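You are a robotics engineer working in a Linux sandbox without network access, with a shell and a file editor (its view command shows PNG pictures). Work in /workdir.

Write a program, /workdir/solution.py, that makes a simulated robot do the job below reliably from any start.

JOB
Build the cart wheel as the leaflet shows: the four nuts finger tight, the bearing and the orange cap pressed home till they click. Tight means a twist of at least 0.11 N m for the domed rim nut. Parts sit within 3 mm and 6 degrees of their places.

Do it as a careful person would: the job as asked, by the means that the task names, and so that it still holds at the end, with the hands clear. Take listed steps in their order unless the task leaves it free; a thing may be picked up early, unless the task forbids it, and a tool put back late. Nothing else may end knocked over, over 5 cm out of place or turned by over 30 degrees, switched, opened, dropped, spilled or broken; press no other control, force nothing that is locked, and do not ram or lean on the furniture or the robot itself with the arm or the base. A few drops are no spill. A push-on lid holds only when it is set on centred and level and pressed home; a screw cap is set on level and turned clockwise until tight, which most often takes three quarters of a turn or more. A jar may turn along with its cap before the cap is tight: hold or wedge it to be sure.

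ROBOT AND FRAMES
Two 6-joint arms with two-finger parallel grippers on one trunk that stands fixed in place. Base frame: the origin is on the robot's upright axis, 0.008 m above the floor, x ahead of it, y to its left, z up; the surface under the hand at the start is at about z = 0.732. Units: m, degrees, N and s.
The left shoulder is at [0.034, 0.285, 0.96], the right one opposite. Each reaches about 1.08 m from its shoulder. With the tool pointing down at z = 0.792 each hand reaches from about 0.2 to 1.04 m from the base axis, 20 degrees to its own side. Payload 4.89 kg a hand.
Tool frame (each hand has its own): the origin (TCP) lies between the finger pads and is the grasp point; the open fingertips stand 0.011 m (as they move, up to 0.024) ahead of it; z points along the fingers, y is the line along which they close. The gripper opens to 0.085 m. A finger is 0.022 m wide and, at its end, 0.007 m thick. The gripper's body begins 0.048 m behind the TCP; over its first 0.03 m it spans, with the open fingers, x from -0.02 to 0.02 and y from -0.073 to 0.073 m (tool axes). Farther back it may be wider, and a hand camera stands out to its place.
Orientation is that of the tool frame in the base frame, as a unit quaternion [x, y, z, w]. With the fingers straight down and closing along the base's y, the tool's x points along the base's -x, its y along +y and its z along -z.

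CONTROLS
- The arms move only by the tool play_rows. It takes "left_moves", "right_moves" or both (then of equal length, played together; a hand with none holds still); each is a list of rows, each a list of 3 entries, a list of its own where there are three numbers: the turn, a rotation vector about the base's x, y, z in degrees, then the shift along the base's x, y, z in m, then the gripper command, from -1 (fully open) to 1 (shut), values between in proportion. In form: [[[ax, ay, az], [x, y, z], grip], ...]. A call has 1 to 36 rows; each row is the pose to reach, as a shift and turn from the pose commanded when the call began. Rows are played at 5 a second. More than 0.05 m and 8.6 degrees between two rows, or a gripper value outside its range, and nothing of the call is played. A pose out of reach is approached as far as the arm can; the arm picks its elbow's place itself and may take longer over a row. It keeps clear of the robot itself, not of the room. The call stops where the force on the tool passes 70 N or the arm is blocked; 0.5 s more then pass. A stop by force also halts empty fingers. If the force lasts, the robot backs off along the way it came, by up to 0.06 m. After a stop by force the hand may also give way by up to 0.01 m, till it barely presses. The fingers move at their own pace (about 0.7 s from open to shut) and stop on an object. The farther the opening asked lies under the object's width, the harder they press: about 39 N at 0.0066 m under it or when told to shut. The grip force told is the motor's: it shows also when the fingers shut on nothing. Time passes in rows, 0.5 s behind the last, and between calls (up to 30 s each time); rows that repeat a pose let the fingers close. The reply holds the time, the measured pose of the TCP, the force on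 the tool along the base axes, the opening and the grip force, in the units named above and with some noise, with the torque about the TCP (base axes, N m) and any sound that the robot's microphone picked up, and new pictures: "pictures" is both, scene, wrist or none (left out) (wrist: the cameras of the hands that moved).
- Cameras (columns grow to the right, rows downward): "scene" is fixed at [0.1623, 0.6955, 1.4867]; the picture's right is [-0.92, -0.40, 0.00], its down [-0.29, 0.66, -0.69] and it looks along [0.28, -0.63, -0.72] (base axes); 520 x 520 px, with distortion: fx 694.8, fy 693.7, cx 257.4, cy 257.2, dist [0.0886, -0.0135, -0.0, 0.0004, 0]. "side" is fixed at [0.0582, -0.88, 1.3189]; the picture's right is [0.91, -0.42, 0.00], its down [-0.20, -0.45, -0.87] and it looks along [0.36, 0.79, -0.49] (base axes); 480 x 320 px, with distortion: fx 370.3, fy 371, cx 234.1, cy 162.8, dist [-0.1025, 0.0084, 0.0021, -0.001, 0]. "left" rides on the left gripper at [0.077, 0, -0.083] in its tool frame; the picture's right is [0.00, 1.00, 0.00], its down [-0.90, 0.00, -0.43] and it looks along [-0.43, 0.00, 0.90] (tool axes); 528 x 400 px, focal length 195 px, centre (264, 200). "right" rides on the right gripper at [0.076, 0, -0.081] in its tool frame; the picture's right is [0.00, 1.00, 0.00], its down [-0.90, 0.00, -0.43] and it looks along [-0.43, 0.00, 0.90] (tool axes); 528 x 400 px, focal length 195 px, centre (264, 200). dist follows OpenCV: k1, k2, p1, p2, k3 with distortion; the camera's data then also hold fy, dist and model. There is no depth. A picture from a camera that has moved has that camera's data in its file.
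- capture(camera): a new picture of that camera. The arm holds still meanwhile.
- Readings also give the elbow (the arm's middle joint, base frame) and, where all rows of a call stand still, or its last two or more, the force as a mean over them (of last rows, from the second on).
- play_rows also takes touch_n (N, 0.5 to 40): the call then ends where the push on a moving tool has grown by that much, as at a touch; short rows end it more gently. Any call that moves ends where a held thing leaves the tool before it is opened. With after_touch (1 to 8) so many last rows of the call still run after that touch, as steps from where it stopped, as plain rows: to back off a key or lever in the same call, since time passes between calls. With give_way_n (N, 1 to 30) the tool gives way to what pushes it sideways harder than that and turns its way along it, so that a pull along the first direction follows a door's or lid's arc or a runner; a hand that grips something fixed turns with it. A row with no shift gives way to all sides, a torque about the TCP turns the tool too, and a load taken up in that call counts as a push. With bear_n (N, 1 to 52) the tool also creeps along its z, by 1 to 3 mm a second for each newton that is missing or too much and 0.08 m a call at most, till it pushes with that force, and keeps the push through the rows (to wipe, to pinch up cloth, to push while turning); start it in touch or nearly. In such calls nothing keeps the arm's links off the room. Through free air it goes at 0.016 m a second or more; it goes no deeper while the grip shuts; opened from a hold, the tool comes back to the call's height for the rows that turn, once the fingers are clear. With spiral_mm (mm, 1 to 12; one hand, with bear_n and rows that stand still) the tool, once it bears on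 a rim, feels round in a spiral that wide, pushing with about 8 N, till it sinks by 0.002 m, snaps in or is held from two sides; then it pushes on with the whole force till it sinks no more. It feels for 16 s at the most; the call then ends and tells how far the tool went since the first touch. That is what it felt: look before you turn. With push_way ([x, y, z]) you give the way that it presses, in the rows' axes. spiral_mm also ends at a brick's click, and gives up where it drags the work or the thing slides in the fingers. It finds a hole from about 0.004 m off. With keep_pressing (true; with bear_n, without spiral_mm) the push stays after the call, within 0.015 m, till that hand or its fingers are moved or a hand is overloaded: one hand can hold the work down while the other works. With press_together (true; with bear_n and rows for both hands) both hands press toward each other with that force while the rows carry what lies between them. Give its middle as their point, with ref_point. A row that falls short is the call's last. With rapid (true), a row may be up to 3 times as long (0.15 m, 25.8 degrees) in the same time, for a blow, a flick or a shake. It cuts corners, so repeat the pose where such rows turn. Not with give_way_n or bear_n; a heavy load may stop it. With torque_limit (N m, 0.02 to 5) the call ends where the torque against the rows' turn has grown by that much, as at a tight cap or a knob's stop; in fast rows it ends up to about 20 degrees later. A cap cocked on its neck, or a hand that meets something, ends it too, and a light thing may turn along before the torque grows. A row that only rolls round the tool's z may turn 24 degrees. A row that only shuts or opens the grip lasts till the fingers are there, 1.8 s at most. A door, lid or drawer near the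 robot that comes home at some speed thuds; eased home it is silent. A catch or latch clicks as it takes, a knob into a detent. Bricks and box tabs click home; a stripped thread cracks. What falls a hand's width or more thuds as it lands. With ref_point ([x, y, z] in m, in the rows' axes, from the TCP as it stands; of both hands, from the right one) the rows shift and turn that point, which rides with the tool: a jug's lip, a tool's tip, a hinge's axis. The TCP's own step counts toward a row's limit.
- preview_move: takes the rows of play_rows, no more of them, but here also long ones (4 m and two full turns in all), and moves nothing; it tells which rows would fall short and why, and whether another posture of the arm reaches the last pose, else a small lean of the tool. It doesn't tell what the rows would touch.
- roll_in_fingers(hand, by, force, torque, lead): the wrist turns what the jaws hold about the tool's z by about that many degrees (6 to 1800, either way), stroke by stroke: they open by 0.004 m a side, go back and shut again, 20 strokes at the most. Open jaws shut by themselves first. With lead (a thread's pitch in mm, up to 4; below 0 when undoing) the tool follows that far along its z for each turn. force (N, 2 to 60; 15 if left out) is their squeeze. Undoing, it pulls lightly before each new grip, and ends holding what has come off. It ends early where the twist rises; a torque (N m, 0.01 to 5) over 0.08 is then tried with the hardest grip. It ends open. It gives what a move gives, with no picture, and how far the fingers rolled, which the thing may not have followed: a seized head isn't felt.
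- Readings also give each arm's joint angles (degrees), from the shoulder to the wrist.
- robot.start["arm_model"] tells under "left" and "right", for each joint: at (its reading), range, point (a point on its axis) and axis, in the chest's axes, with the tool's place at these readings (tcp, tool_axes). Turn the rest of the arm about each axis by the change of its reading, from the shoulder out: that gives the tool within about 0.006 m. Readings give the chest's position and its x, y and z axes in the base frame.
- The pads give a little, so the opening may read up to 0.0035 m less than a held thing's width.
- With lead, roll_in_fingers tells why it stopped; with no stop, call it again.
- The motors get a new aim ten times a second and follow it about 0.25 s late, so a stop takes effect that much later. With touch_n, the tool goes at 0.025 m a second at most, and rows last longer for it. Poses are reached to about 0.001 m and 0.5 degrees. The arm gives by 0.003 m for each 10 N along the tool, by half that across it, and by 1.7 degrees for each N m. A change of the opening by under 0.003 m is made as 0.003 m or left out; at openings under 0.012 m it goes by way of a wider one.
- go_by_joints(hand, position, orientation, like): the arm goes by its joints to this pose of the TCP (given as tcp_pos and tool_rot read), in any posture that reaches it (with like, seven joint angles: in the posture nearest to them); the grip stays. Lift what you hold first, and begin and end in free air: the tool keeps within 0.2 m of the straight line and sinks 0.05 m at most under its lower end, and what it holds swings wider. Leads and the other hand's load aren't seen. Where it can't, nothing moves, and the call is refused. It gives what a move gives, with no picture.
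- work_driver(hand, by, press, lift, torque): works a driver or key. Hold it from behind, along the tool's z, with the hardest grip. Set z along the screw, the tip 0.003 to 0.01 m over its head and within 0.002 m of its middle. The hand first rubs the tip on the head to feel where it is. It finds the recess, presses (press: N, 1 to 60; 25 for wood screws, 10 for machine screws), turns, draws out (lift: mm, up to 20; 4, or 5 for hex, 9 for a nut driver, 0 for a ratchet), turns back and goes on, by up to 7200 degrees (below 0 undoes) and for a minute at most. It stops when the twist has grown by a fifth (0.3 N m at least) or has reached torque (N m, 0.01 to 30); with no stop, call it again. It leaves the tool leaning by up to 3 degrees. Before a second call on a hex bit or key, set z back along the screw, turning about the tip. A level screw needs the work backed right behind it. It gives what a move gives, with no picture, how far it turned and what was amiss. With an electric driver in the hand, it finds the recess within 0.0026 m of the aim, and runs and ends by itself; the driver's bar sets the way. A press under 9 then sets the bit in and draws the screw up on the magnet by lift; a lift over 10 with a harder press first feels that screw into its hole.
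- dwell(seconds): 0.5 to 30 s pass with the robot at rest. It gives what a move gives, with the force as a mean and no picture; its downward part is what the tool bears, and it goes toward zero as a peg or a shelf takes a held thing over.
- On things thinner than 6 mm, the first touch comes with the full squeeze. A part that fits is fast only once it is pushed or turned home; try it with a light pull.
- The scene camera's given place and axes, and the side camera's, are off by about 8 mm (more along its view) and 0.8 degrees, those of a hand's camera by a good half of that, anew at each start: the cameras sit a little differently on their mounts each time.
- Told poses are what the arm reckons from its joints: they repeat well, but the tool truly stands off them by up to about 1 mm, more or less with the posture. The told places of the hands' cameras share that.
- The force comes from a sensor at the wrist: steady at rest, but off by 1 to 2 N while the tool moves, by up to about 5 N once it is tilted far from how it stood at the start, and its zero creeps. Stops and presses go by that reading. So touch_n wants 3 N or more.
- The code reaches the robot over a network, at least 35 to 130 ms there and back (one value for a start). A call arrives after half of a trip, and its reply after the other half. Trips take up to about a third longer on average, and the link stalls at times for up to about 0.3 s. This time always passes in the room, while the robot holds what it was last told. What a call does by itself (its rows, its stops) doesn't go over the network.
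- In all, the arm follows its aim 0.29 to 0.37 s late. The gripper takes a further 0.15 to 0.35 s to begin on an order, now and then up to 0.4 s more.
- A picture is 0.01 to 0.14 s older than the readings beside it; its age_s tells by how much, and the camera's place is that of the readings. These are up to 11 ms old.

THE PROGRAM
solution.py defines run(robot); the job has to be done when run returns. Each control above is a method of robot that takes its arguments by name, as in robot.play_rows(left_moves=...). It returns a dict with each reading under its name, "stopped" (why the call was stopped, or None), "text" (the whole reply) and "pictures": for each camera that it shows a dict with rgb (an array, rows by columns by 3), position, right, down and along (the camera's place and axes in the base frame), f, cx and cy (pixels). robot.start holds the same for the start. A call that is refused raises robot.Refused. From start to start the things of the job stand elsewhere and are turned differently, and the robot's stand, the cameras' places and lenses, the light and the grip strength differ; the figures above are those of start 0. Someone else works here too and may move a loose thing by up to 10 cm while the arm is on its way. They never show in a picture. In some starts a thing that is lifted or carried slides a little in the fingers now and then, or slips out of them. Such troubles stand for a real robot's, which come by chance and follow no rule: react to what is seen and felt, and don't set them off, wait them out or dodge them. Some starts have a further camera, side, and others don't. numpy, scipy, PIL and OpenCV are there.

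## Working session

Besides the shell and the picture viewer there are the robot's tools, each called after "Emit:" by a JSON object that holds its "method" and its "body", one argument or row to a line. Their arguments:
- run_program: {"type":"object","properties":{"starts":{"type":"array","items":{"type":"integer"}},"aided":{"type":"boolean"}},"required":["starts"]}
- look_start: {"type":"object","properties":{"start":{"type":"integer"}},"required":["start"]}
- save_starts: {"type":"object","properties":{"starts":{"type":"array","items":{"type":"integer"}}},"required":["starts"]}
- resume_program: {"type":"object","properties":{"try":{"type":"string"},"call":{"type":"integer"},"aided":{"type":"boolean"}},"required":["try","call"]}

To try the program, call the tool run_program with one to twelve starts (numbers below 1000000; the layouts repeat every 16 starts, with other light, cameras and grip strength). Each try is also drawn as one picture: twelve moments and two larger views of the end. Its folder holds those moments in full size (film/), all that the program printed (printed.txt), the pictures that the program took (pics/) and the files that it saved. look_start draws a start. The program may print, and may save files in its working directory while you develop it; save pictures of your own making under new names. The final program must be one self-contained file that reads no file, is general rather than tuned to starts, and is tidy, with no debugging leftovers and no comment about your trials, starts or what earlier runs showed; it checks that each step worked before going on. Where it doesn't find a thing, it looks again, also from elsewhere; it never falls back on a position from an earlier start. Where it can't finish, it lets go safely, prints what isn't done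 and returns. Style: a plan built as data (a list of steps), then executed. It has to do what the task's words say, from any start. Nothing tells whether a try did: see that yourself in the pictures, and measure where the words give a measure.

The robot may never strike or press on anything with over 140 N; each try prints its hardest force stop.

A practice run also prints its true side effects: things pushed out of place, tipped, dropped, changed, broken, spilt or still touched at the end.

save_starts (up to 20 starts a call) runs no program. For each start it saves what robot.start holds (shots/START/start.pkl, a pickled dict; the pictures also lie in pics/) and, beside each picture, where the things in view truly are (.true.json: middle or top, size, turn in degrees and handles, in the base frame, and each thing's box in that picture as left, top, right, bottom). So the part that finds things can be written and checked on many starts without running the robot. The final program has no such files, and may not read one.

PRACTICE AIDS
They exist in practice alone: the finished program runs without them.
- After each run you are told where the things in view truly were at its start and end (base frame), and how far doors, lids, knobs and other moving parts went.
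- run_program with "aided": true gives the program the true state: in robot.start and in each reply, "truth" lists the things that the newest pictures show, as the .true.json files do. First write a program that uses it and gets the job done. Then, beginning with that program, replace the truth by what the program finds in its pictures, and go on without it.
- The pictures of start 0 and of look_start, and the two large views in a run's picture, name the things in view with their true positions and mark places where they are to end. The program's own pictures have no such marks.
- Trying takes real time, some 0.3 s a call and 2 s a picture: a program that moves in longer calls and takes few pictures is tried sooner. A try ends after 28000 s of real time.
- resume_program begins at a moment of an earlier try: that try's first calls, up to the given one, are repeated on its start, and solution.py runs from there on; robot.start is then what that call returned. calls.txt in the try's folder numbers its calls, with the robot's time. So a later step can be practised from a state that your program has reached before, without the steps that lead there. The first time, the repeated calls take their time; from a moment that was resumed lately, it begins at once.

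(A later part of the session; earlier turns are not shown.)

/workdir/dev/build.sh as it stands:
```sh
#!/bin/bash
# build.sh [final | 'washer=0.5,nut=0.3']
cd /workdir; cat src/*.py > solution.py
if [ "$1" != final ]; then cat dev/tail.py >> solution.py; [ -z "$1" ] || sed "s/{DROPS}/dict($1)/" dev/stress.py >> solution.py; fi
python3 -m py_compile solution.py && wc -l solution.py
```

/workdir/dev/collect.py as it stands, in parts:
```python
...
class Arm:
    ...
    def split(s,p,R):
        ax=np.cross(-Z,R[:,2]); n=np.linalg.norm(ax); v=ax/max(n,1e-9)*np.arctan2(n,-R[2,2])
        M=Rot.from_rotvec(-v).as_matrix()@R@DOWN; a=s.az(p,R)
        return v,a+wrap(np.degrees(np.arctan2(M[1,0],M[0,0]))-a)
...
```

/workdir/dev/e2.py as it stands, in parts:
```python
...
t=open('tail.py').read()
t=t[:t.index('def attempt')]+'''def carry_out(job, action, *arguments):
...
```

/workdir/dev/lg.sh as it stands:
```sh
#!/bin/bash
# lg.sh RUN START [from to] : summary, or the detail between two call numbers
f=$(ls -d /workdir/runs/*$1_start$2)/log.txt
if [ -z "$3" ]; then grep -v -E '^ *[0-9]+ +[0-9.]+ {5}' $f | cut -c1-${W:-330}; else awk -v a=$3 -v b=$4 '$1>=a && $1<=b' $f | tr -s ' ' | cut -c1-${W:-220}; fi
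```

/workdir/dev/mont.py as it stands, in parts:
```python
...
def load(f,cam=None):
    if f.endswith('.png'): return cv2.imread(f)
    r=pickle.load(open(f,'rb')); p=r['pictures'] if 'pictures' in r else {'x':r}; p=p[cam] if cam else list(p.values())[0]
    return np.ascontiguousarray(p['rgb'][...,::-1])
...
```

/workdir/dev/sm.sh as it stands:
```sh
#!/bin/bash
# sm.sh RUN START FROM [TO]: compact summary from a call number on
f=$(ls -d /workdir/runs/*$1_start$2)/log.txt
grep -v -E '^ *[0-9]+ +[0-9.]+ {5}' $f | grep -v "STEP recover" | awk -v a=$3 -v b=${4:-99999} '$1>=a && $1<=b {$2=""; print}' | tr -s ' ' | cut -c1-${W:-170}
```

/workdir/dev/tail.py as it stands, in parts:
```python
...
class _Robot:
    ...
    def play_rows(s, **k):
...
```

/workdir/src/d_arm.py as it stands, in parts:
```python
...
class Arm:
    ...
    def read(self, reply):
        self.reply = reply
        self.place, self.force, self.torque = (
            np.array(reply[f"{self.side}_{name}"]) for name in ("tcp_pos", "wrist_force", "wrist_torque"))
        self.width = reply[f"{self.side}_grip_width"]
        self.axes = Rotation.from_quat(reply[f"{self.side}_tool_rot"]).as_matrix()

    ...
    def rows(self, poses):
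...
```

View /workdir/dev/end_055.png

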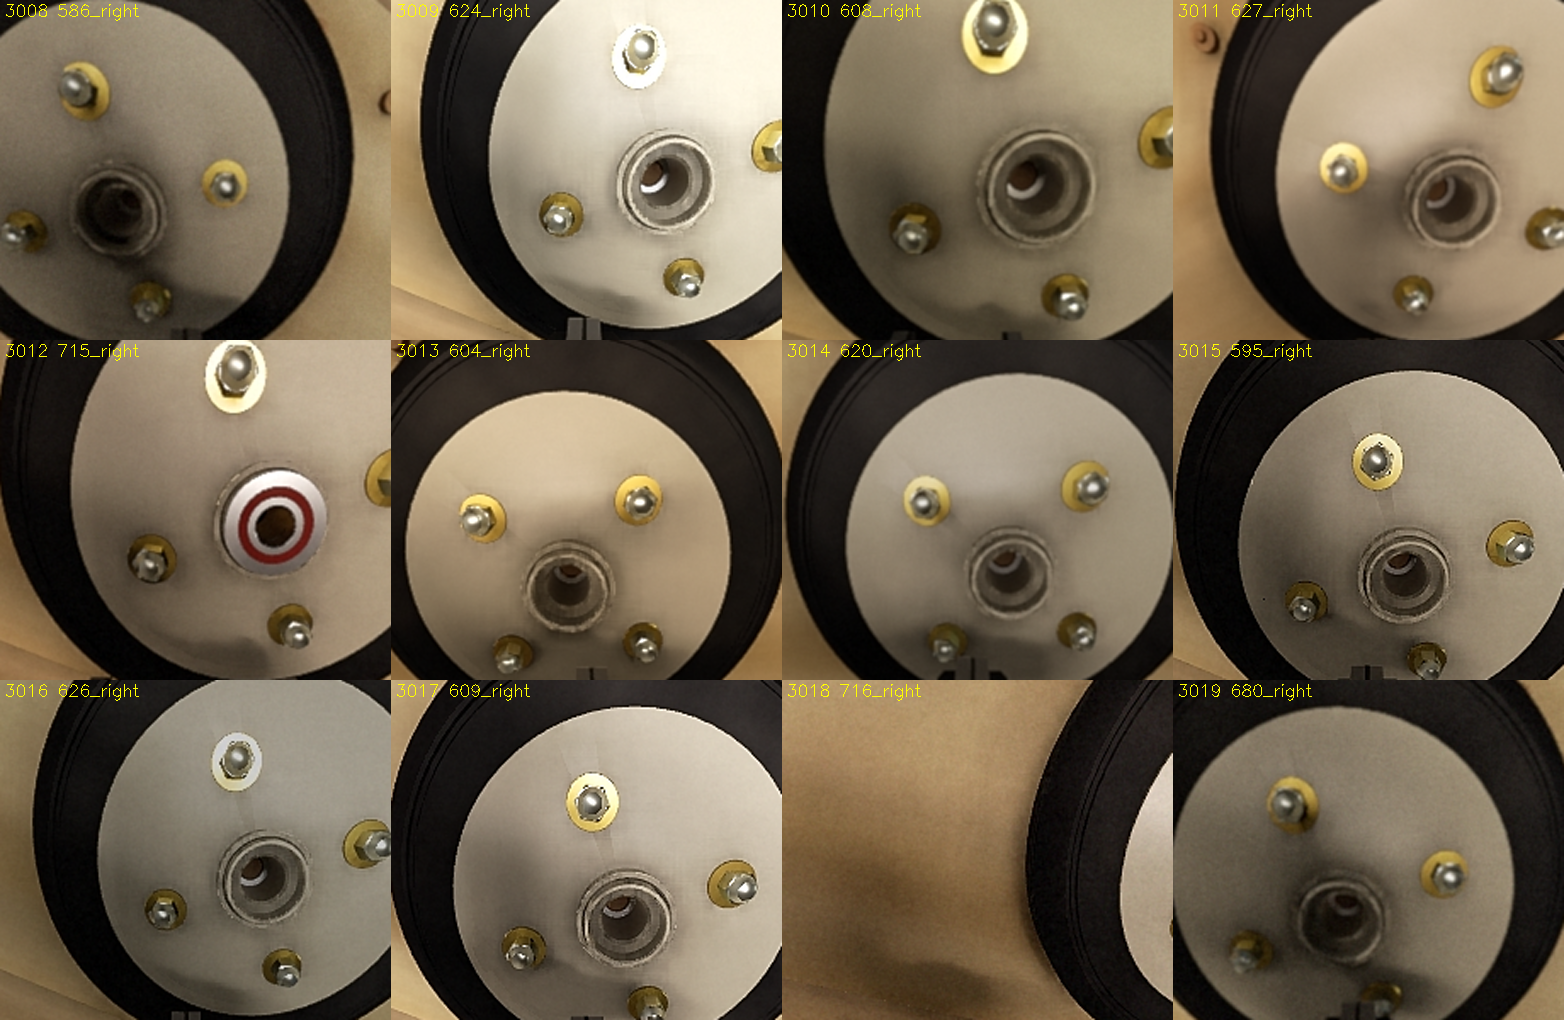

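```bash
cd /workdir && cp solution.py dev/final_055.py && dev/build.sh
```

```text
1732 solution.py
```

Emit:
{"method": "run_program", "body": {
  "starts": [3019,3012,3018],
  "aided": true
}}

```text
start 3019: the program ran to its end; ended at 1257 s after 649 calls; force stops 0; side effects: none; picture: runs/056_start3019/film.png
truly, at the start (base frame, m): flat-free tyre middle [0.395, 0.258, 0.776], turned -1.0 degrees; rim face plate middle [0.553, -0.278, 0.756], turned -64.0 degrees; bearing spacer tube middle [0.342, -0.391, 0.771], turned -157.0 degrees; rim washer middle [0.33, 0.052, 0.759], turned -84.0 degrees; rim washer middle [0.336, -0.01, 0.759], turned -84.0 degrees; rim washer middle [0.342, -0.071, 0.759], turned -84.0 degrees; rim washer middle [0.348, -0.133, 0.759], turned -84.0 degrees; wheel bearing middle [0.653, -0.494, 0.744], turned -131.0 degrees; hub dust cap middle [0.496, -0.493, 0.743], turned -82.0 degrees; domed rim nut middle [0.393, -0.178, 0.756], turned 173.0 degrees; domed rim nut middle [0.596, -0.432, 0.756], turned -176.0 degrees; domed rim nut middle [0.338, -0.172, 0.756], turned 28.0 degrees; domed rim nut middle [0.419, -0.341, 0.756], turned -69.0 degrees; wheel rim middle [0.468, -0.04, 0.787], turned -84.0 degrees; cart wheel kit board middle [0.468, -0.04, 0.753], turned -84.0 degrees; cart wheel leaflet middle [0.802, -0.042, 0.87], turned -72.0 degrees
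truly, at the end (base frame, m): flat-free tyre middle [0.468, -0.04, 0.779], turned -77.0 degrees; rim face plate middle [0.468, -0.04, 0.812], turned -84.0 degrees; bearing spacer tube middle [0.467, -0.04, 0.793], turned -127.0 degrees; rim washer middle [0.433, -0.083, 0.809], turned -25.0 degrees; rim washer middle [0.426, -0.006, 0.809], turned -92.0 degrees; rim washer middle [0.502, 0.002, 0.809], turned -70.0 degrees; rim washer middle [0.51, -0.075, 0.809], turned -145.0 degrees; wheel bearing middle [0.468, -0.04, 0.821], turned -116.0 degrees; hub dust cap middle [0.468, -0.04, 0.826], turned -98.0 degrees; domed rim nut middle [0.433, -0.082, 0.819], turned 115.0 degrees; domed rim nut middle [0.509, -0.075, 0.819], turned 54.0 degrees; domed rim nut middle [0.502, 0.001, 0.819], turned -1.0 degrees; domed rim nut middle [0.426, -0.006, 0.819], turned 2.0 degrees
The wheel is built.
364:nut slipped out of fingers;

start 3012: the program ran to its end; ended at 1300 s after 703 calls; force stops 0; side effects: none; picture: runs/056_start3012/film.png
truly, at the start (base frame, m): flat-free tyre middle [0.553, 0.12, 0.783], turned 71.0 degrees; rim face plate middle [0.5, -0.388, 0.764], turned -77.0 degrees; bearing spacer tube middle [0.519, -0.607, 0.755], turned -4.0 degrees; rim washer middle [0.354, -0.018, 0.767], turned -97.0 degrees; rim washer middle [0.346, -0.079, 0.767], turned -97.0 degrees; rim washer middle [0.339, -0.141, 0.767], turned -97.0 degrees; rim washer middle [0.331, -0.202, 0.767], turned -97.0 degrees; wheel bearing middle [0.394, -0.568, 0.758], turned 93.0 degrees; hub dust cap middle [0.266, -0.49, 0.763], turned -130.0 degrees; domed rim nut middle [0.308, -0.261, 0.763], turned 87.0 degrees; domed rim nut middle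 [0.506, -0.536, 0.763], turned 126.0 degrees; domed rim nut middle [0.358, -0.247, 0.763], turned 100.0 degrees; domed rim nut middle [0.346, -0.415, 0.763], turned -137.0 degrees; wheel rim middle [0.468, -0.137, 0.795], turned -97.0 degrees; cart wheel kit board middle [0.468, -0.137, 0.761], turned -97.0 degrees; cart wheel leaflet middle [0.792, -0.233, 0.878], turned -101.0 degrees
truly, at the end (base frame, m): flat-free tyre middle [0.468, -0.138, 0.786], turned -5.0 degrees; rim face plate middle [0.469, -0.138, 0.82], turned -98.0 degrees; bearing spacer tube middle [0.468, -0.138, 0.8], turned -52.0 degrees; rim washer middle [0.425, -0.17, 0.817], turned -38.0 degrees; rim washer middle [0.435, -0.095, 0.817], turned -105.0 degrees; rim washer middle [0.51, -0.105, 0.817], turned -107.0 degrees; rim washer middle [0.501, -0.18, 0.817], turned -172.0 degrees; wheel bearing middle [0.468, -0.138, 0.829], turned 62.0 degrees; hub dust cap middle [0.468, -0.138, 0.834], turned -115.0 degrees; domed rim nut middle [0.511, -0.105, 0.826], turned -12.0 degrees; domed rim nut middle [0.501, -0.18, 0.826], turned -21.0 degrees; domed rim nut middle [0.425, -0.171, 0.826], turned 44.0 degrees; domed rim nut middle [0.435, -0.095, 0.826], turned -7.0 degrees
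The wheel is built.

start 3018: the program ran to its end; ended at 1276 s after 697 calls; force stops 0; side effects: none; picture: runs/056_start3018/film.png
truly, at the start (base frame, m): flat-free tyre middle [0.516, 0.291, 0.777], turned -17.0 degrees; rim face plate middle [0.527, -0.276, 0.758], turned -72.0 degrees; bearing spacer tube middle [0.519, -0.44, 0.772], turned 36.0 degrees; rim washer middle [0.352, 0.081, 0.761], turned -92.0 degrees; rim washer middle [0.349, 0.019, 0.761], turned -92.0 degrees; rim washer middle [0.346, -0.043, 0.761], turned -92.0 degrees; rim washer middle [0.344, -0.104, 0.761], turned -92.0 degrees; wheel bearing middle [0.317, -0.281, 0.757], turned -166.0 degrees; hub dust cap middle [0.652, -0.519, 0.745], turned 177.0 degrees; domed rim nut middle [0.366, -0.172, 0.757], turned 110.0 degrees; domed rim nut middle [0.303, -0.435, 0.757], turned 53.0 degrees; domed rim nut middle [0.323, -0.162, 0.757], turned -54.0 degrees; domed rim nut middle [0.319, -0.339, 0.757], turned 124.0 degrees; wheel rim middle [0.475, -0.029, 0.789], turned -92.0 degrees; cart wheel kit board middle [0.475, -0.029, 0.755], turned -92.0 degrees; cart wheel leaflet middle [0.823, -0.092, 0.871], turned -110.0 degrees
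truly, at the end (base frame, m): flat-free tyre middle [0.475, -0.029, 0.78], turned -93.0 degrees; rim face plate middle [0.476, -0.029, 0.814], turned -92.0 degrees; bearing spacer tube middle [0.475, -0.029, 0.794], turned 52.0 degrees; rim washer middle [0.436, -0.067, 0.811], turned -152.0 degrees; rim washer middle [0.438, 0.01, 0.811], turned -76.0 degrees; rim washer middle [0.515, 0.008, 0.811], turned -99.0 degrees; rim washer middle [0.513, -0.068, 0.811], turned -152.0 degrees; wheel bearing middle [0.476, -0.029, 0.822], turned -164.0 degrees; hub dust cap middle [0.476, -0.029, 0.828], turned -152.0 degrees; domed rim nut middle [0.515, 0.008, 0.82], turned -178.0 degrees; domed rim nut middle [0.513, -0.069, 0.82], turned -9.0 degrees; domed rim nut middle [0.436, -0.066, 0.82], turned -5.0 degrees; domed rim nut middle [0.439, 0.01, 0.82], turned 0.0 degrees
The wheel is built.
296:nut slipped out of fingers;
```

```bash
cd /workdir && python3 - <<'EOF'
import glob,json,os
for s,a,b in ((3019,60,480),(3012,660,760),(3018,640,760)):
    d=f'runs/055_start{s}'
    js = sorted(glob.glob(d+'/pics/*_right.json')+glob.glob(d+'/pics/*_left.json'), key=lambda p:int(os.path.basename(p).split('_')[0]))
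    last=-5; out=[]
    for j in js:
        n=int(os.path.basename(j).split('_')[0])
        if a<=n<=b and n>last+1: out.append(f"{n}{os.path.basename(j).split('_')[1][0]}:"+",".join(f"{v:.2f}" for v in json.load(open(j))['position']))
        last=n
    print(s,' '.join(out))
EOF
ls runs/055_start3019/film; sed -n 700,713p runs/055_start3012/calls.txt | tr '\n' ';'; dev/sm.sh 056 3019 60 330 | grep -E "STEP" | tr '\n' ';'
```

```text
3019 61l:0.40,0.26,1.06 66r:0.47,-0.31,1.13 71r:0.50,-0.29,0.97 74r:0.54,-0.25,0.97 76r:0.49,0.02,0.97 79r:0.32,0.00,0.97 81r:0.33,-0.20,0.97 84r:0.50,-0.19,0.97 86r:0.58,-0.46,0.97 89r:0.39,-0.51,0.97 91r:0.36,-0.36,0.97 94r:0.34,-0.18,0.91 99r:0.36,-0.11,0.92 103r:0.37,-0.02,0.91 105r:0.31,0.00,0.91 108r:0.35,0.07,0.92 111r:0.35,0.01,0.91 113r:0.33,0.01,0.91 129r:0.31,0.07,0.92 132r:0.35,0.03,0.92 134r:0.31,-0.09,0.91 150r:0.35,-0.18,0.91 155r:0.44,-0.19,0.91 172r:0.36,-0.20,0.91 176r:0.50,0.05,0.97 179r:0.32,0.03,0.97 181r:0.34,-0.17,0.97 183r:0.52,-0.17,0.97 187l:0.36,0.29,1.06 189l:0.34,0.24,1.06 212r:0.41,-0.05,0.98 214r:0.47,-0.08,0.98 217r:0.50,-0.29,0.97 233r:0.42,-0.06,0.98 236r:0.44,0.00,0.98 238r:0.36,0.05,0.90 254r:0.49,-0.05,0.98 258r:0.51,0.02,0.95 263r:0.49,0.03,0.95 273r:0.51,0.02,0.95 275r:0.46,0.04,0.95 284r:0.44,-0.02,0.95 296r:0.47,-0.03,0.95 312r:0.30,0.02,0.93 330r:0.51,-0.03,0.95 336r:0.35,0.07,0.91 352r:0.41,0.00,0.95 358r:0.37,-0.12,0.92 360r:0.33,-0.09,0.92 374r:0.40,-0.06,0.95 381r:0.31,-0.11,0.93 397r:0.46,-0.07,0.95 403r:0.42,-0.06,0.98 407r:0.32,-0.20,0.91 423r:0.46,-0.30,0.91 475r:0.41,-0.22,0.91
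3012 665r:0.45,-0.48,0.91 686r:0.24,-0.50,0.92 709r:0.49,-0.15,0.99 713r:0.48,-0.12,0.98 717r:0.29,-0.48,0.91 748r:0.45,-0.40,0.91
3018 668r:0.42,-0.04,0.98 672r:0.47,-0.43,0.91 688r:0.29,-0.31,0.91 708r:0.46,-0.04,0.97 710r:0.51,0.03,0.97 712r:0.33,0.03,0.97 714r:0.32,-0.17,0.97 716r:0.49,-0.19,0.97 718r:0.53,-0.46,0.97 720r:0.33,-0.49,0.97 722r:0.32,-0.33,0.97 724r:0.63,-0.54,0.91 726r:0.66,-0.50,0.91
00_0s.png
01_57s.png
02_93s.png
03_149s.png
04_208s.png
05_329s.png
06_454s.png
07_674s.png
08_793s.png
09_980s.png
10_1147s.png
11_1353s.png
700 1252.6 s play_rows;701 1254.2 s play_rows;702 1256.5 s play_rows;703 1258.8 s play_rows;704 1260.4 s play_rows;705 1261.3 s play_rows;706 1264.2 s play_rows;73 STEP clear_tyre_seat;152 STEP fit_tyre;176 STEP fit_plate;195 STEP measure_studs;199 STEP fit_washer 0;220 STEP fit_washer 1;241 STEP fit_washer 2;262 STEP fit_washer 3;283 STEP measure_studs;287 STEP fit_nut 0;
```

```bash
cd /workdir && show(){ awk -v a=$2 -v b=$3 '$1>=a&&$1<=b{printf "%s:%s%.1f ",$1,substr($4,1,2)=="pr"?"P":"",$2-t} {t=$2}' runs/055_start$1/calls.txt; echo; }; show 3019 236 335; show 3012 684 720; dev/lg.sh 056 3019 199 220 | cut -c1-130; python3 - <<'EOF'
import glob,json,os
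for s,a,b in ((3018,90,670),):
    d=f'runs/055_start{s}'
    js = sorted(glob.glob(d+'/pics/*_right.json')+glob.glob(d+'/pics/*_left.json'), key=lambda p:int(os.path.basename(p).split('_')[0]))
    last=-5; out=[]
    for j in js:
        n=int(os.path.basename(j).split('_')[0])
        if a<=n<=b and n>last+2: out.append(f"{n}{os.path.basename(j).split('_')[1][0]}:"+",".join(f"{v:.2f}" for v in json.load(open(j))['position']))
        last=n
    print(s,' '.join(out))
EOF
```

```text
236:1.8 237:P1.2 238:3.4 239:2.6 240:1.1 241:2.6 242:1.2 243:P0.2 244:2.1 245:1.8 246:1.8 247:P0.7 248:2.6 249:2.5 250:1.0 251:5.8 252:1.8 253:1.2 254:P0.2 255:2.7 256:1.8 257:1.9 258:P0.8 259:2.6 260:2.4 261:1.0 262:1.5 263:1.4 264:P0.1 265:4.8 266:1.9 267:1.4 268:1.2 269:P0.2 270:2.2 271:1.9 272:1.8 273:P1.3 274:2.4 275:2.2 276:1.4 277:1.4 278:P0.2 279:3.7 280:2.2 281:1.3 282:12.3 283:1.4 284:1.2 285:P0.3 286:2.2 287:1.8 288:1.8 289:2.1 290:2.4 291:P0.3 292:2.8 293:1.8 294:1.8 295:P1.4 296:2.4 297:2.3 298:1.6 299:1.4 300:P0.1 301:3.3 302:1.8 303:4.7 304:1.5 305:1.2 306:P0.2 307:2.3 308:1.8 309:1.8 310:3.5 311:2.4 312:P0.3 313:2.6 314:1.9 315:1.8 316:P1.5 317:3.0 318:2.3 319:1.6 320:1.4 321:P0.1 322:3.3 323:2.2 324:3.5 325:1.4 326:1.3 327:P0.2 328:2.2 329:1.9 330:1.8 331:2.2 332:2.4 333:P0.3 334:2.6 335:1.9 
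684:1.3 685:1.2 686:P0.1 687:2.1 688:1.8 689:1.7 690:P0.9 691:2.1 692:2.3 693:2.0 694:1.4 695:P0.0 696:3.6 697:1.6 698:6.8 699:1.3 700:1.1 701:1.6 702:2.3 703:2.3 704:1.6 705:0.9 706:2.9 
 199 348.5 glide<travel r 5 [ 47.8 -23.2 146.6] F [-1. 0. -0.] Tz=0.02 w=60.5/0 PIC
 199 348.5 measure_studs [467.4 -40.3 749.2] 50.2 err [-0.6 -0.3 0.2] -0.8
 199 348.5 STEP fit_washer 0
 199 348.5 survey 
 201 351.4 glide<travel r 8 [-132.2 -158.6 71.2] F [-2. 1. 0.] Tz=0.01 w=60.5/0 PIC
 202 353.2 glide<travel r 5 [ -78.1 -153.3 87.4] F [-1. 1. 0.] Tz=0.01 w=60.5/0 PIC
 203 355.1 glide<travel r 5 [-109.4 -108.8 86.8] F [-1. 0. 0.] Tz=0.02 w=60.5/0 PIC
 203 355.1 inspect <washer [-128. -81. 9.] lean=0 s=0.96 err=[-0.9 0.1 0.2] dyaw=67 tilt=0> <nut lying [-142. -119. 0.] lean=0 s=0
 204 355.1 choose_grasp rough=False lean=0 roll=2 open=29
 205 360.0 glide<travel r 13 [-128.2 -80.8 49.1] F [-1. 1. 0.] Tz=0.03 w=29.7/0 
 206 362.3 lower<close_on r 7 [-128.4 -80.1 30.7] F [0. 1. 0.] Tz=0.02 w=29.7/0 
 207 363.5 grip<close_on r 1 [-128.4 -80.1 30.8] F [-0. -0. 0.] Tz=0.03 w=22.1/18 
 208 364.9 move<rise r 3 [-128.4 -80.1 39.1] F [-0. -1. -0.] Tz=0.01 w=22.1/18 
 208 364.9 take True 22.1
 210 369.1 glide<travel r 16 [ 38.6 38.5 100.1] F [-1. 0. 0.] Tz=0.04 w=22.1/18 held[-0.5 0.1 -1.8] tilt=0 
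 211 371.3 lower<insert r 7 [38.5 38.5 88.6] F [-2. 0. -0.] Tz=0.04 w=22.1/18 held[-0.5 0.3 -1.3] tilt=1 
 212 372.7 lower<insert r 3 [38.7 38.6 85.7] F [-0. 1. 2.] Tz=0.02 w=22.1/17 held[-0.3 0.3 -1.2] tilt=1 
 212 372.7 insert 6.5 of 4.2
 213 374.1 grip<let_go r 1 [38.7 38.6 85.7] F [-1. 0. 1.] Tz=0.02 w=32.0/0 
 214 375.4 move<rise r 2 [ 38.5 38.4 105.1] F [-0. 0. -0.] Tz=0.0 w=32.4/0 
 216 377.8 glide<travel r 7 [127.8 63. 120.3] F [-1. 0. -0.] Tz=0.03 w=32.0/0 PIC
 217 379.7 glide<travel r 5 [ 81.9 93.7 119.7] F [-0. 0. 0.] Tz=0.02 w=32.0/0 PIC
 218 381.5 glide<travel r 5 [ 77.5 39.6 119.9] F [-1. 0. 0.] Tz=0.04 w=32.0/0 PIC
 219 383.6 glide<travel r 6 [ 38.7 37.7 100.3] F [-1. 0. -0.] Tz=0.05 w=14.0/0 
 220 386.0 lower<feel_height r 11 [38.9 38.3 85.2] F [0. 1. 0.] Tz=0.03 w=14.0/0 the force on the tool changed by as much 
 220 386.0 feel_height 60.8
 220 386.0 STEP fit_washer 1
 220 386.0 survey <nut lying [-142. -119. 0.] 0.96>
3018 91r:0.32,-0.33,0.97 108r:0.37,0.10,0.91 129r:0.33,0.10,0.91 150r:0.34,-0.06,0.91 159r:0.32,-0.16,0.97 165l:0.52,0.30,1.06 191r:0.49,0.00,0.98 196r:0.53,-0.24,0.97 207r:0.48,-0.26,0.97 228r:0.43,-0.05,0.98 249r:0.54,0.00,0.95 255r:0.34,0.10,0.91 272r:0.41,-0.00,0.95 278r:0.36,-0.07,0.93 294r:0.39,-0.07,0.95 301r:0.34,-0.15,0.93 317r:0.47,-0.08,0.95 323r:0.46,-0.06,0.98 344r:0.41,-0.19,0.93 360r:0.42,-0.18,0.91 415r:0.31,-0.13,0.93 431r:0.38,-0.17,0.91 483r:0.27,-0.34,0.91 499r:0.42,-0.30,0.91 552r:0.28,-0.46,0.91 569r:0.50,-0.04,0.98 575r:0.32,-0.44,0.91 600r:0.50,-0.33,0.91 616r:0.47,-0.26,0.91 668r:0.42,-0.04,0.98
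```

```bash
cd /workdir && cat > solution.py <<'EOF'
def run(robot):
    s = robot.start
    print([l[:260] for l in s["text"].split("\n") if not l.startswith(("left_", "chest", "right_j", "right_e"))])
EOF
show(){ awk -v a=$2 -v b=$3 '$1>=a&&$1<=b{printf "%s:%s%.1f ",$1,substr($4,1,2)=="pr"?"P":"",$2-t} {t=$2}' runs/055_start$1/calls.txt; echo; }; show 3019 196 237; show 3012 640 686
```

```text
196:P0.3 197:1.8 198:1.8 199:1.9 200:P0.4 201:2.4 202:1.9 203:1.8 204:P1.5 205:2.8 206:2.2 207:1.3 208:1.4 209:P0.2 210:3.6 211:2.2 212:2.2 213:1.7 214:1.3 215:P0.2 216:2.2 217:1.8 218:1.8 219:P0.4 220:2.0 221:1.8 222:1.9 223:P0.2 224:1.9 225:1.8 226:1.8 227:P1.3 228:3.2 229:2.7 230:1.0 231:3.0 232:1.3 233:P0.2 234:2.3 235:1.9 236:1.8 237:P1.2 
640:P0.1 641:P0.0 642:P0.1 643:P0.0 644:P0.1 645:1.9 646:2.0 647:P0.1 648:3.7 649:1.8 650:1.7 651:P0.3 652:1.7 653:1.7 654:1.8 655:P0.2 656:3.1 657:1.7 658:1.7 659:P1.0 660:P0.0 661:P0.1 662:P0.1 663:P0.0 664:P0.1 665:P0.0 666:P0.1 667:P0.1 668:P0.0 669:P0.1 670:P0.0 671:P0.1 672:P0.0 673:P0.1 674:P0.0 675:P0.1 676:P0.0 677:2.2 678:2.3 679:2.0 680:1.3 681:P0.2 682:3.6 683:1.8 684:1.3 685:1.2 686:P0.1 
```

Emit:
{"method": "resume_program", "body": {
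  "try": "055_start3019",
  "call": 241
}}

```text
start 3019: the program ran to its end; ended at 424 s after 0 calls; force stops 1, the hardest at 80 N; side effects: wh washer is still touched; picture: runs/057_start3019/film.png
truly, at the start (base frame, m): flat-free tyre middle [0.395, 0.258, 0.776], turned -1.0 degrees; rim face plate middle [0.553, -0.278, 0.756], turned -64.0 degrees; bearing spacer tube middle [0.342, -0.391, 0.771], turned -157.0 degrees; rim washer middle [0.33, 0.052, 0.759], turned -84.0 degrees; rim washer middle [0.336, -0.01, 0.759], turned -84.0 degrees; rim washer middle [0.342, -0.071, 0.759], turned -84.0 degrees; rim washer middle [0.348, -0.133, 0.759], turned -84.0 degrees; wheel bearing middle [0.653, -0.494, 0.744], turned -131.0 degrees; hub dust cap middle [0.496, -0.493, 0.743], turned -82.0 degrees; domed rim nut middle [0.393, -0.178, 0.756], turned 173.0 degrees; domed rim nut middle [0.596, -0.432, 0.756], turned -176.0 degrees; domed rim nut middle [0.338, -0.172, 0.756], turned 28.0 degrees; domed rim nut middle [0.419, -0.341, 0.756], turned -69.0 degrees; wheel rim middle [0.468, -0.04, 0.787], turned -84.0 degrees; cart wheel kit board middle [0.468, -0.04, 0.753], turned -84.0 degrees; cart wheel leaflet middle [0.802, -0.042, 0.87], turned -72.0 degrees
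truly, at the end (base frame, m): flat-free tyre middle [0.467, -0.038, 0.779], turned -76.0 degrees; rim face plate middle [0.467, -0.039, 0.812], turned -84.0 degrees; bearing spacer tube middle [0.342, -0.39, 0.771], turned -157.0 degrees; rim washer middle [0.33, 0.053, 0.759], turned -84.0 degrees; rim washer middle [0.472, 0.012, 0.809], turned 60.0 degrees; rim washer middle [0.348, -0.132, 0.761], turned -62.0 degrees; rim washer middle [0.348, -0.132, 0.759], turned -84.0 degrees; wheel bearing middle [0.653, -0.494, 0.744], turned -131.0 degrees; hub dust cap middle [0.496, -0.493, 0.743], turned -82.0 degrees; domed rim nut middle [0.395, -0.227, 0.756], turned 176.0 degrees; domed rim nut middle [0.595, -0.432, 0.756], turned -176.0 degrees; domed rim nut middle [0.338, -0.172, 0.756], turned 28.0 degrees; domed rim nut middle [0.419, -0.34, 0.756], turned -69.0 degrees; wheel rim middle [0.467, -0.039, 0.787], turned -84.0 degrees; cart wheel kit board middle [0.467, -0.039, 0.753], turned -84.0 degrees; cart wheel leaflet middle [0.802, -0.042, 0.87], turned -72.0 degrees
['t: 423.5', 'right_tcp_pos: [0.4693, 0.0132, 0.8342]', 'right_tool_rot: [-0.587, 0.81, 0.001, -0.001]', 'right_wrist_force: [0.3, -0.6, 3.0]', 'right_wrist_torque: [0.07, -0.08, 0.02]', 'right_grip_width: 0.0', 'right_grasp_force: 30.1', "right joints allow a turn about the tool's z of: [210.0, -130.0]", 'stops so far: 1, the hardest at 80 N']
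```

Emit:
{"method": "resume_program", "body": {
  "try": "055_start3019",
  "call": 212
}}

```text
start 3019: the program ran to its end; ended at 373 s after 0 calls; force stops 1, the hardest at 80 N; side effects: none; picture: runs/058_start3019/film.png
truly, at the start (base frame, m): flat-free tyre middle [0.395, 0.258, 0.776], turned -1.0 degrees; rim face plate middle [0.553, -0.278, 0.756], turned -64.0 degrees; bearing spacer tube middle [0.342, -0.391, 0.771], turned -157.0 degrees; rim washer middle [0.33, 0.052, 0.759], turned -84.0 degrees; rim washer middle [0.336, -0.01, 0.759], turned -84.0 degrees; rim washer middle [0.342, -0.071, 0.759], turned -84.0 degrees; rim washer middle [0.348, -0.133, 0.759], turned -84.0 degrees; wheel bearing middle [0.653, -0.494, 0.744], turned -131.0 degrees; hub dust cap middle [0.496, -0.493, 0.743], turned -82.0 degrees; domed rim nut middle [0.393, -0.178, 0.756], turned 173.0 degrees; domed rim nut middle [0.596, -0.432, 0.756], turned -176.0 degrees; domed rim nut middle [0.338, -0.172, 0.756], turned 28.0 degrees; domed rim nut middle [0.419, -0.341, 0.756], turned -69.0 degrees; wheel rim middle [0.468, -0.04, 0.787], turned -84.0 degrees; cart wheel kit board middle [0.468, -0.04, 0.753], turned -84.0 degrees; cart wheel leaflet middle [0.802, -0.042, 0.87], turned -72.0 degrees
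truly, at the end (base frame, m): flat-free tyre middle [0.467, -0.038, 0.779], turned -76.0 degrees; rim face plate middle [0.467, -0.039, 0.812], turned -84.0 degrees; bearing spacer tube middle [0.342, -0.39, 0.771], turned -157.0 degrees; rim washer middle [0.33, 0.053, 0.759], turned -84.0 degrees; rim washer middle [0.487, -0.011, 0.809], turned 61.0 degrees; rim washer middle [0.348, -0.132, 0.761], turned -62.0 degrees; rim washer middle [0.348, -0.132, 0.759], turned -84.0 degrees; wheel bearing middle [0.653, -0.494, 0.744], turned -131.0 degrees; hub dust cap middle [0.496, -0.493, 0.743], turned -82.0 degrees; domed rim nut middle [0.395, -0.227, 0.756], turned 176.0 degrees; domed rim nut middle [0.595, -0.432, 0.756], turned -176.0 degrees; domed rim nut middle [0.338, -0.172, 0.756], turned 28.0 degrees; domed rim nut middle [0.419, -0.34, 0.756], turned -69.0 degrees; wheel rim middle [0.467, -0.039, 0.787], turned -84.0 degrees; cart wheel kit board middle [0.467, -0.039, 0.753], turned -84.0 degrees; cart wheel leaflet middle [0.802, -0.042, 0.87], turned -72.0 degrees
['t: 373.1', 'right_tcp_pos: [0.5015, 0.0012, 0.8323]', 'right_tool_rot: [-0.368, 0.93, 0.002, 0.001]', 'right_wrist_force: [-2.1, -0.3, 4.2]', 'right_mean force: [-2.21, 0.01, 4.22]', 'right_wrist_torque: [0.01, 0.0, 0.02]', 'right_grip_width: 0.0161', 'right_grasp_force: 0.1', "right joints allow a turn about the tool's z of: [180.0, -160.0]", 'the right tool went since the first touch: [-0.0005, -0.0001, -0.0066]', 'stops so far: 1, the hardest at 80 N', 'stopped in row 4 (right hand): the force on the tool passed its limit at 80 N (the readings are from after the stop); the commanded pose is now the measured one']
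```

```bash
cd /workdir && ls runs/*/log.txt | wc -l; grep -H "passed its" runs/*/log.txt | tr -s ' ' | cut -c6-230; echo; python3 - <<'EOF'
import glob,re
n=0;rows=[]
for f in sorted(glob.glob('runs/*/log.txt')):
    if int(f.split('/')[1][:3])<30: continue
    L=open(f).read().split('\n'); step=''
    for i,l in enumerate(L):
        if 'STEP' in l: step=l.split('STEP')[1].split()[0]
        if step=='fit_washer':
            if re.search(r'\d +insert ',l): n+=1
            if 'feel_round' in l: rows.append((f[5:-8],' '.join(L[i-1].split()[5:])[:90],' '.join(l.split()[5:])[:150]))
print(n,len(rows))
for r in rows[-22:]: print(r[0],'|',re.sub(r'Tz=\S+|the force.*','',r[1]),'|',re.sub(r'Tz=\S+|the right tool went since the first touch','',r[2]))
EOF
```

```text
142
005_start0/log.txt:98.3 right n=5 d=[ 0. 0. -108.0139] err=[-1. 0.3 37.7] dR=[-1.8 -1.1 -0.6] F=[0. 0.6 0.3] w=0.0412 {} stopped in row 5 (right hand): the force on the tool passed its limit at 98 N (the readings are from aft
005_start0/log.txt:112.5 right n=5 d=[ 0. 0. -108.0139] err=[-2.7 6.3 34.2] dR=[ 1.1 -0.2 0.1] F=[-3.5 -4. 0.7] w=0.0472 {} stopped in row 5 (right hand): the force on the tool passed its limit at 100 N (the readings are from
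017_start0/log.txt: 135 212.6 grip<exp r 1 [100.6 -68.1 25.8] F [-2. -2. 6.] Tz=0.02 w=10.4/0 the force on the tool passed its limit at 70 N ( 
020_start0/log.txt:314.2 right n=7 d=[-16.4067 8.4296 -6.7823] err=[ 5.4 -2.3 7.5] dR=[-0.1 15. 0.1] F=[ 0.8 -1.4 2.3] w=0.0284 {} stopped in row 7 (right hand): the force on the tool passed its limit at 117 N (the readings a
025_start104/log.txt: 249 389.6 grip<pinch_lightly r 1 [-119.7 -158.7 25.9] F [0. 1. 2.] Tz=-0.01 w=11.3/0 the force on the tool passed its limit at 70 N ( 
026_start112/log.txt: 168 282.0 grip<pinch_lightly r 1 [-119.1 -240.1 25.1] F [ 1. -0. 2.] Tz=0.0 w=21.1/8 the force on the tool passed its limit at 104 N 
026_start112/log.txt: 190 313.0 grip<pinch_lightly r 1 [-118.4 -241.6 24.6] F [-1. 1. 5.] Tz=0.01 w=22.1/0 the force on the tool passed its limit at 75 N ( 
026_start112/log.txt: 195 318.7 grip<pinch_lightly r 1 [-119.1 -240. 25. ] F [-2. -1. 0.] Tz=-0.01 w=21.1/10 the force on the tool passed its limit at 151 N 
026_start112/log.txt: 196 319.3 grip<pinch_lightly r 1 [-118.3 -240. 24.4] F [ 5. -2. 3.] Tz=-0.06 w=21.1/9 the force on the tool passed its limit at 112 N 
026_start112/log.txt: 197 319.9 move<pinch_lightly r 1 [-117.7 -240. 25.1] F [1. 0. 1.] Tz=0.03 w=21.1/9 the force on the tool passed its limit at 86 N ( 
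026_start112/log.txt: 200 323.4 grip<pinch_lightly r 1 [-117.9 -239.4 24.4] F [ 5. -1. 2.] Tz=0.02 w=21.1/8 the force on the tool passed its limit at 123 N 
026_start112/log.txt: 201 324.2 grip<pinch_lightly r 1 [-117.9 -239.5 24.1] F [ 0. 0. -1.] Tz=-0.01 w=27.5/0 the force on the tool passed its limit at 91 N ( 
026_start112/log.txt: 210 336.8 grip<pinch_lightly r 1 [-117.8 -239.7 24.5] F [-1. -1. 19.] Tz=0.16 w=21.1/8 the force on the tool passed its limit at 135 N 
026_start112/log.txt: 211 337.4 grip<pinch_lightly r 1 [-117.5 -239.6 24.2] F [-3. 0. 18.] Tz=-0.02 w=24.1/1 the force on the tool passed its limit at 70 N ( 
026_start112/log.txt: 220 351.1 grip<pinch_lightly r 1 [-117.5 -240.3 24.7] F [-1. -0. 0.] Tz=0.05 w=21.8/0 the force on the tool passed its limit at 99 N ( 
026_start112/log.txt: 235 371.2 grip<pinch_lightly r 1 [-116.9 -240.3 24.7] F [ 0. -1. -1.] Tz=0.01 w=21.1/3 the force on the tool passed its limit at 70 N ( 
026_start116/log.txt: 266 410.1 grip<pinch_lightly r 1 [-101.3 -200. 24.6] F [2. 0. 2.] Tz=-0.01 w=21.6/0 the force on the tool passed its limit at 102 N 
026_start117/log.txt: 281 440.6 grip<pinch_lightly r 1 [-120.4 180.6 24.7] F [ 1. -0. -0.] Tz=0.03 w=22.8/0 the force on the tool passed its limit at 70 N ( 
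027_start97/log.txt: 232 371.2 grip<exp r 1 [-115. 163.5 28.4] F [-0. -1. 1.] Tz=-0.01 w=19.2/1 the force on the tool passed its limit at 70 N ( 
028_start101/log.txt: 227 391.1 grip<exp r 1 [-116. 165.2 25.9] F [-1. -0. 4.] Tz=0.0 w=29.2/0 the force on the tool passed its limit at 74 N ( 
029_start101/log.txt: 477 803.7 grip<exp r 1 [-113.2 160.9 27.4] F [ 1. -1. 0.] Tz=0.08 w=21.6/0 the force on the tool passed its limit at 70 N ( 
029_start101/log.txt: 570 961.7 grip<exp r 1 [-113.4 169.3 26.2] F [-1. -0. 2.] Tz=-0.02 w=21.2/0 the force on the tool passed its limit at 70 N ( 
032_start123/log.txt: 186 291.1 play<lower r 5 [38.8 37.8 83.5] F [-0. 0. 1.] Tz=-0.01 w=20.8/17 held[ 0.2 -0. -9.3] tilt=6 the force on the tool passed its limit a 
033_start126/log.txt: 476 837.2 glide<exp r 4 [-124.7 159.8 42.1] F [-0. 0. -1.] Tz=0.01 w=28.1/0 the force on the tool passed its limit a 
033_start126/log.txt: 704 1244.1 glide<exp r 4 [-131.5 163. 46.1] F [-0. 1. 0.] Tz=0.0 w=28.5/0 the force on the tool passed its limit a 
033_start126/log.txt: 802 1418.1 glide<exp r 5 [-126.5 162. 43.7] F [-0. -0. -0.] Tz=0.02 w=27.7/0 the force on the tool passed its limit a 
033_start126/log.txt: 825 1455.2 glide<exp r 4 [-131.1 164.2 46.6] F [-0. 0. -1.] Tz=-0.05 w=28.5/0 the force on the tool passed its limit a 
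034_start130/log.txt: 461 759.5 grip<close_on r 1 [-54. -19.5 85.6] F [-1. 1. 4.] Tz=0.03 w=16.4/0 the force on the tool passed its limit a 
034_start130/log.txt: 461 759.5 TROUBLE exp stopped in row 1 (right hand): the force on the tool passed its limit at 70 N (the readings are from after the stop); the commanded pose is now the measured one
038_start135/log.txt: 154 247.1 lower<put_down r 10 [ 30.5 -268.8 37.8] F [-0. -0. 1.] Tz=-0.01 w=25.6/0 held[ 2.2 0.8 11.4] tilt=0 the force on the tool passed its limit a 
049_start159/log.txt: 166 281.5 play<glide l 12 [-91.2 29.2 157.1] F [ 0. 3. -4.] Tz=0.24 w=48.0/10 held[ 8.2 -3.8 31.6] tilt=6 the force on the tool passed its limit a 
049_start159/log.txt: 166 281.5 TROUBLE fit_tyre stopped in row 8 (left hand): the force on the tool passed its limit at 70 N (the readings are from after the stop); the commanded pose is now the measured one
049_start161/log.txt:1046 1947.4 play<grip r 1 [ 1.8 -6.1 115.7] F [ 2. -3. 14.] Tz=0.0 w=9.6/38 the force on the tool passed its limit a 
049_start161/log.txt:1046 1947.4 TROUBLE fit_bearing stopped in row 1 (right hand): the force on the tool passed its limit at 70 N (the readings are from after the stop); the commanded pose is now the measured one

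261 94
052_start167 | [-37.7 39.4 90.7] F [ 0. -1. 0.]  w=22.7/19 held[ 0.6 0.4 -1.2] tilt=0  | [-38.3 38.8 83. ] F [ 0. -0. 2.]  w=22.7/19 held[ 1.3 0.2 -0.9] tilt=3 : [-0.0005, -0.0004, -0.0075] i
052_start167 | [-38.5 -37.5 91.9] F [ 0. -1. 0.]  w=21.1/18 held[-0.4 0. 0. ] tilt=0  | [-38.3 -38. 83. ] F [ 1. -1. 1.]  w=21.1/19 held[-0.1 -0.3 0.1] tilt=1 : [-0.0001, -0.0001, -0.0083] i
053_start169 | [ 39.4 -38.6 91.9] F [ 0. -0. -1.]  w=21.3/18 held[-0.3 -0.3 0.1] tilt=0  | [ 38.5 -37.5 83.2] F [-0. -1. 0.]  w=21.3/18 held[-0.4 -0.2 -0.6] tilt=0 : [0.0, 0.0014, 0.0001] it sa
053_start171 | [ 37.1 -38.9 92.2] F [-0. 0. -0.]  w=21.3/18 held[ 0.1 0.7 -0.2] tilt=1  | [ 38.4 -37.2 83.5] F [-1. -0. 0.]  w=21.3/19 held[-0.4 0.1 0.1] tilt=1 : [0.0007, 0.0012, 0.0001] it 
053_start172 | [-39. -37.5 92.6] F [ 1. -1. 2.]  w=21.2/18 held[ 0.2 -0.9 -0.1] tilt=1  | [-37. -36.9 82.9] F [-1. -1. 2.]  w=21.2/18 held[ 0.7 -0.1 0.2] tilt=1 : [0.0011, 0.0005, 0.0] it san
053_start173 | [38.2 39.3 90. ] F [-0. -1. 1.]  w=22.8/22 held[-0.3 0.7 -2.7] tilt=0  | [38.1 38.9 83.1] F [-1. -0. 1.]  w=22.8/22 held[-0.6 0.9 -2.6] tilt=6 : [0.0002, -0.0003, -0.0071] it 
053_start173 | [-38.3 38.4 89.8] F [-1. -0. 0.]  w=22.4/18 held[-2. -0.1 -1.9] tilt=6  | [-38.7 38.9 83.2] F [ 0. -1. 1.]  w=21.2/18 held[-0.5 -0.5 -3.5] tilt=21 : [0.0, 0.0005, 0.0001] it s
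053_start173 | [-38.3 -37.4 92.1] F [ 0. -1. 1.]  w=21.2/18 held[-0.1 0.7 0.4] tilt=1  | [-38.6 -38.9 83.3] F [-0. -0. 1.]  w=21.2/18 held[-0.5 0.8 0.6] tilt=1 : [-0.0002, -0.0015, 0.0001] it 
053_start173 | [ 38.3 -37.3 91.9] F [-1. -1. 0.]  w=21.2/17 held[-0.1 0.6 -0.8] tilt=0  | [ 38. -37.1 83.2] F [ 0. -1. 1.]  w=21.2/17 held[-0.5 0.7 -0.5] tilt=4 : [-0.0001, 0.0001, -0.0085] it
053_start174 | [-37.5 38.9 90.2] F [-0. 0. 0.]  w=22.9/18 held[ 0.5 -0.7 -1.7] tilt=0  | [-38.4 38.7 82.8] F [1. 1. 1.]  w=22.9/19 held[ 0.2 -0.8 -2.1] tilt=1 : [-0.0006, 0.0, -0.0071] it san
053_start174 | [-38.2 -37.6 92.4] F [ 0. -0. 0.]  w=21.1/20 held[-0.4 0.2 0.5] tilt=1  | [-38.1 -39. 82.9] F [-0. 1. 1.]  w=21.1/20 held[-0.5 0.5 0. ] tilt=1 : [0.0001, -0.0014, 0.0] it sank 
053_start175 | [-38.4 38.9 91.7] F [-1. -0. 1.]  w=21.1/16 held[-0.4 0.4 0.4] tilt=1  | [-38.7 37.8 83.2] F [-0. 0. 1.]  w=21.1/16 held[-0.3 0.1 -0.1] tilt=1 : [-0.0004, -0.001, 0.0001] it s
053_start176 | [-39. 38.8 89.9] F [1. 0. 1.]  w=22.7/18 held[-0.2 0.5 -2.4] tilt=1  | [-38. 37.7 83. ] F [-0. 1. 1.]  w=22.7/18 held[-0.9 -0. -2.3] tilt=0 : [0.0008, -0.001, 0.0001] it sa
053_start177 | [39.4 37.5 90. ] F [-1. -1. 1.]  w=22.8/18 held[-0.6 0.2 -2. ] tilt=0  | [38.7 39.1 83.1] F [-0. -0. 1.]  w=22.8/18 held[-0.1 -0.1 -1.9] tilt=0 : [-0.0006, 0.0012, 0.0001] it 
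053_start177 | [-37.6 39.2 89.1] F [ 0. -0. -0.]  w=22.8/18 held[ 0.4 -0.2 -2.9] tilt=0  | [-39.4 38.1 82.9] F [ 0. -0. 1.]  w=22.8/18 held[ 0.6 -0.8 -2.1] tilt=1 : [-0.0014, -0.0012, 0.0002] it
053_start177 | [ 38.8 -38.4 88.9] F [-0. 0. 0.]  w=21.3/18 held[-0.5 0.2 -0.1] tilt=0  | [ 37.1 -38.6 83. ] F [10. 10. 1.]  w=21.3/18 held[-0.5 0.8 -1. ] tilt=1 : [-0.0013, -0.0001, 0.0001]
053_start178 | [39.6 38.3 90.1] F [ 0. -0. 0.]  w=22.9/19 held[-0.2 -0.5 -1.9] tilt=0  | [39.1 38. 83. ] F [1. 0. 1.]  w=22.9/19 held[ 0.1 0. -2. ] tilt=9 : [-0.0005, -0.0003, -0.0069] it san
053_start178 | [-38.2 -38.2 91.9] F [ 1. -0. 1.]  w=21.1/20 held[ 0.1 0.4 -0.1] tilt=0  | [-37.9 -39.6 83.1] F [ 1. -0. 0.]  w=21.1/20 held[0.7 0. 0.1] tilt=1 : [0.0005, -0.0014, 0.0001] it sa
053_start179 | [ 39.2 -37.5 91.8] F [ 1. -0. 0.]  w=21.2/18 held[-0.6 0.2 -0.1] tilt=0  | [ 38. -38.6 83.3] F [-0. 0. 2.]  w=21.2/18 held[ 0.3 -0.3 0.4] tilt=1 : [-0.0011, -0.0013, 0.0002] it s
056_start3012 | [38.4 37.8 90.7] F [-0. 0. 1.]  w=22.9/20 held[ 0.7 -0.4 -0.8] tilt=1  | [37.5 38.2 83.1] F [1. 0. 0.]  w=22.9/19 held[ 0.8 0.1 -1.4] tilt=2 : [-0.0011, 0.0005, 0.0001] it san
056_start3012 | [ 37.8 -39. 90. ] F [ 0. 0. -1.]  w=21.2/20 held[-0.2 -1. 0.5] tilt=0  | [ 37.7 -37.9 83.3] F [0. 0. 1.]  w=21.2/20 held[-0.1 -1. 0.8] tilt=0 : [-0.0001, 0.001, 0.0001] it san
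056_start3018 | [-37.5 -38.6 92.4] F [ 0. -0. 0.]  w=21.3/16 held[-1.2 -0.2 -0.1] tilt=0  | [-38.2 -39.1 83. ] F [ 0. -0. 1.]  w=21.3/16 held[-0.7 -0.3 -0.5] tilt=2 : [-0.0006, -0.0005, -0.0089]
```

```bash
cd /workdir && dev/build.sh final && cmp solution.py dev/final_055.py && echo restored; ls runs | tail -3; ls dev; grep -n "def insert" -A9 src/f_job.py; dev/lg.sh 032 123 183 189 | cut -c1-170
```

```text
1649 solution.py
restored
056_start3019
057_start3019
058_start3019
M.pkl
base.py
build.sh
collect.py
ds.py
e1.py
e2.py
e3.py
e4.py
e5.py
ed.py
end_055.png
endviews.py
exp1.py
exp2.py
exp3.py
exp4.py
exp5.py
exp6.py
exp7.py
exp8.py
exp_bearing.py
exp_plate.py
final_055.py
held.py
jumps.py
lay.py
lg.sh
lib.py
mont.py
nuts.py
p_155.png
p_162.png
p_171.png
p_edges.png
p_film.png
p_leaf.png
res.py
res2.py
ring.py
slips.py
sm.sh
src_v1
src_v2
src_v3
src_v4
stands.py
stress.py
t1.py
t10.py
t11.py
t12.py
t13.py
t14.py
t15.py
t16.py
t17.py
t18.py
t19.py
t2.py
t20.py
t21.py
t3.py
t4.py
t5.py
t6.py
t7.py
t8.py
t9.py
tail.py
v1.png
vis.py
562:    def insert(self, arm, place, axes, depth, enough, spiral=3, forces=(6, 6)):
563-        """Lower the held part by up to depth below place, feeling for the way in; tells how far it went."""
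564-        if not arm.lower(place, axes, force=3):
565-            arm.lower(place - depth * Z, axes, 0.003, force=3)
566-        for force in forces:
567-            if place[2] - arm.place[2] < enough:
568-                arm.feel_round(spiral, force)
569-        return place[2] - arm.place[2]
570-
571-    def feel_height(self, point, force=4, hover=0.015, opening=0.0):
 183 286.2 play<glide r 15 [ 39.1 38.9 100.8] F [0. 0. 1.] Tz=0.0 w=21.3/19 held[0.3 0.1 1. ] tilt=1 
 184 287.5 play<glide r 3 [39. 38.8 99.9] F [0. 0. 1.] Tz=0.0 w=21.3/19 held[0.2 0.1 1.1] tilt=1 
 185 289.6 play<lower r 7 [38.7 38.1 88.2] F [-0. 0. 1.] Tz=-0.01 w=21.3/20 held[ 0.3 -0.4 0.4] tilt=1 
 186 291.1 play<lower r 5 [38.8 37.8 83.5] F [-0. 0. 1.] Tz=-0.01 w=20.8/17 held[ 0.2 -0. -9.3] tilt=6 the force on the tool passed its limit a 
 186 291.1 insert 8.7 of 9.2
 187 292.5 play<grip r 1 [39.1 37.8 83.3] F [-0. 0. -0.] Tz=-0.01 w=32.0/0 
 188 293.7 play<move r 2 [ 39.3 38. 103.3] F [-0. 0. -0.] Tz=-0.03 w=32.0/0 
```

```bash
cd /workdir && cat > solution.py <<'EOF'
import numpy as np
def show(s):
    p = np.array(s["right_tcp_pos"])
    w = [t for t in s.get("truth") or [] if "washer" in t["name"]]
    w = min(w, key=lambda t: np.linalg.norm(np.array(t["centre"]) - p), default=None)
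    print(p, s["right_wrist_force"], s["right_grip_width"], s["right_grasp_force"], w and (w["centre"], w["tilt"]),
          [l[:160] for l in s["text"].split("\n") if not l.startswith(("left_", "chest", "right", "t:"))])
def run(robot):
    show(robot.start)
    g = 1 - 2 * 0.0192 / 0.085
    show(robot.play_rows(right_moves=[[[0,0,0],[0,0,0],g]], pictures="both"))
    show(robot.play_rows(right_moves=[[[0,0,0],[0,0,0],g]] * 4, bear_n=2.3, spiral_mm=3, pictures="both"))
EOF
```

```text
(no output)
```

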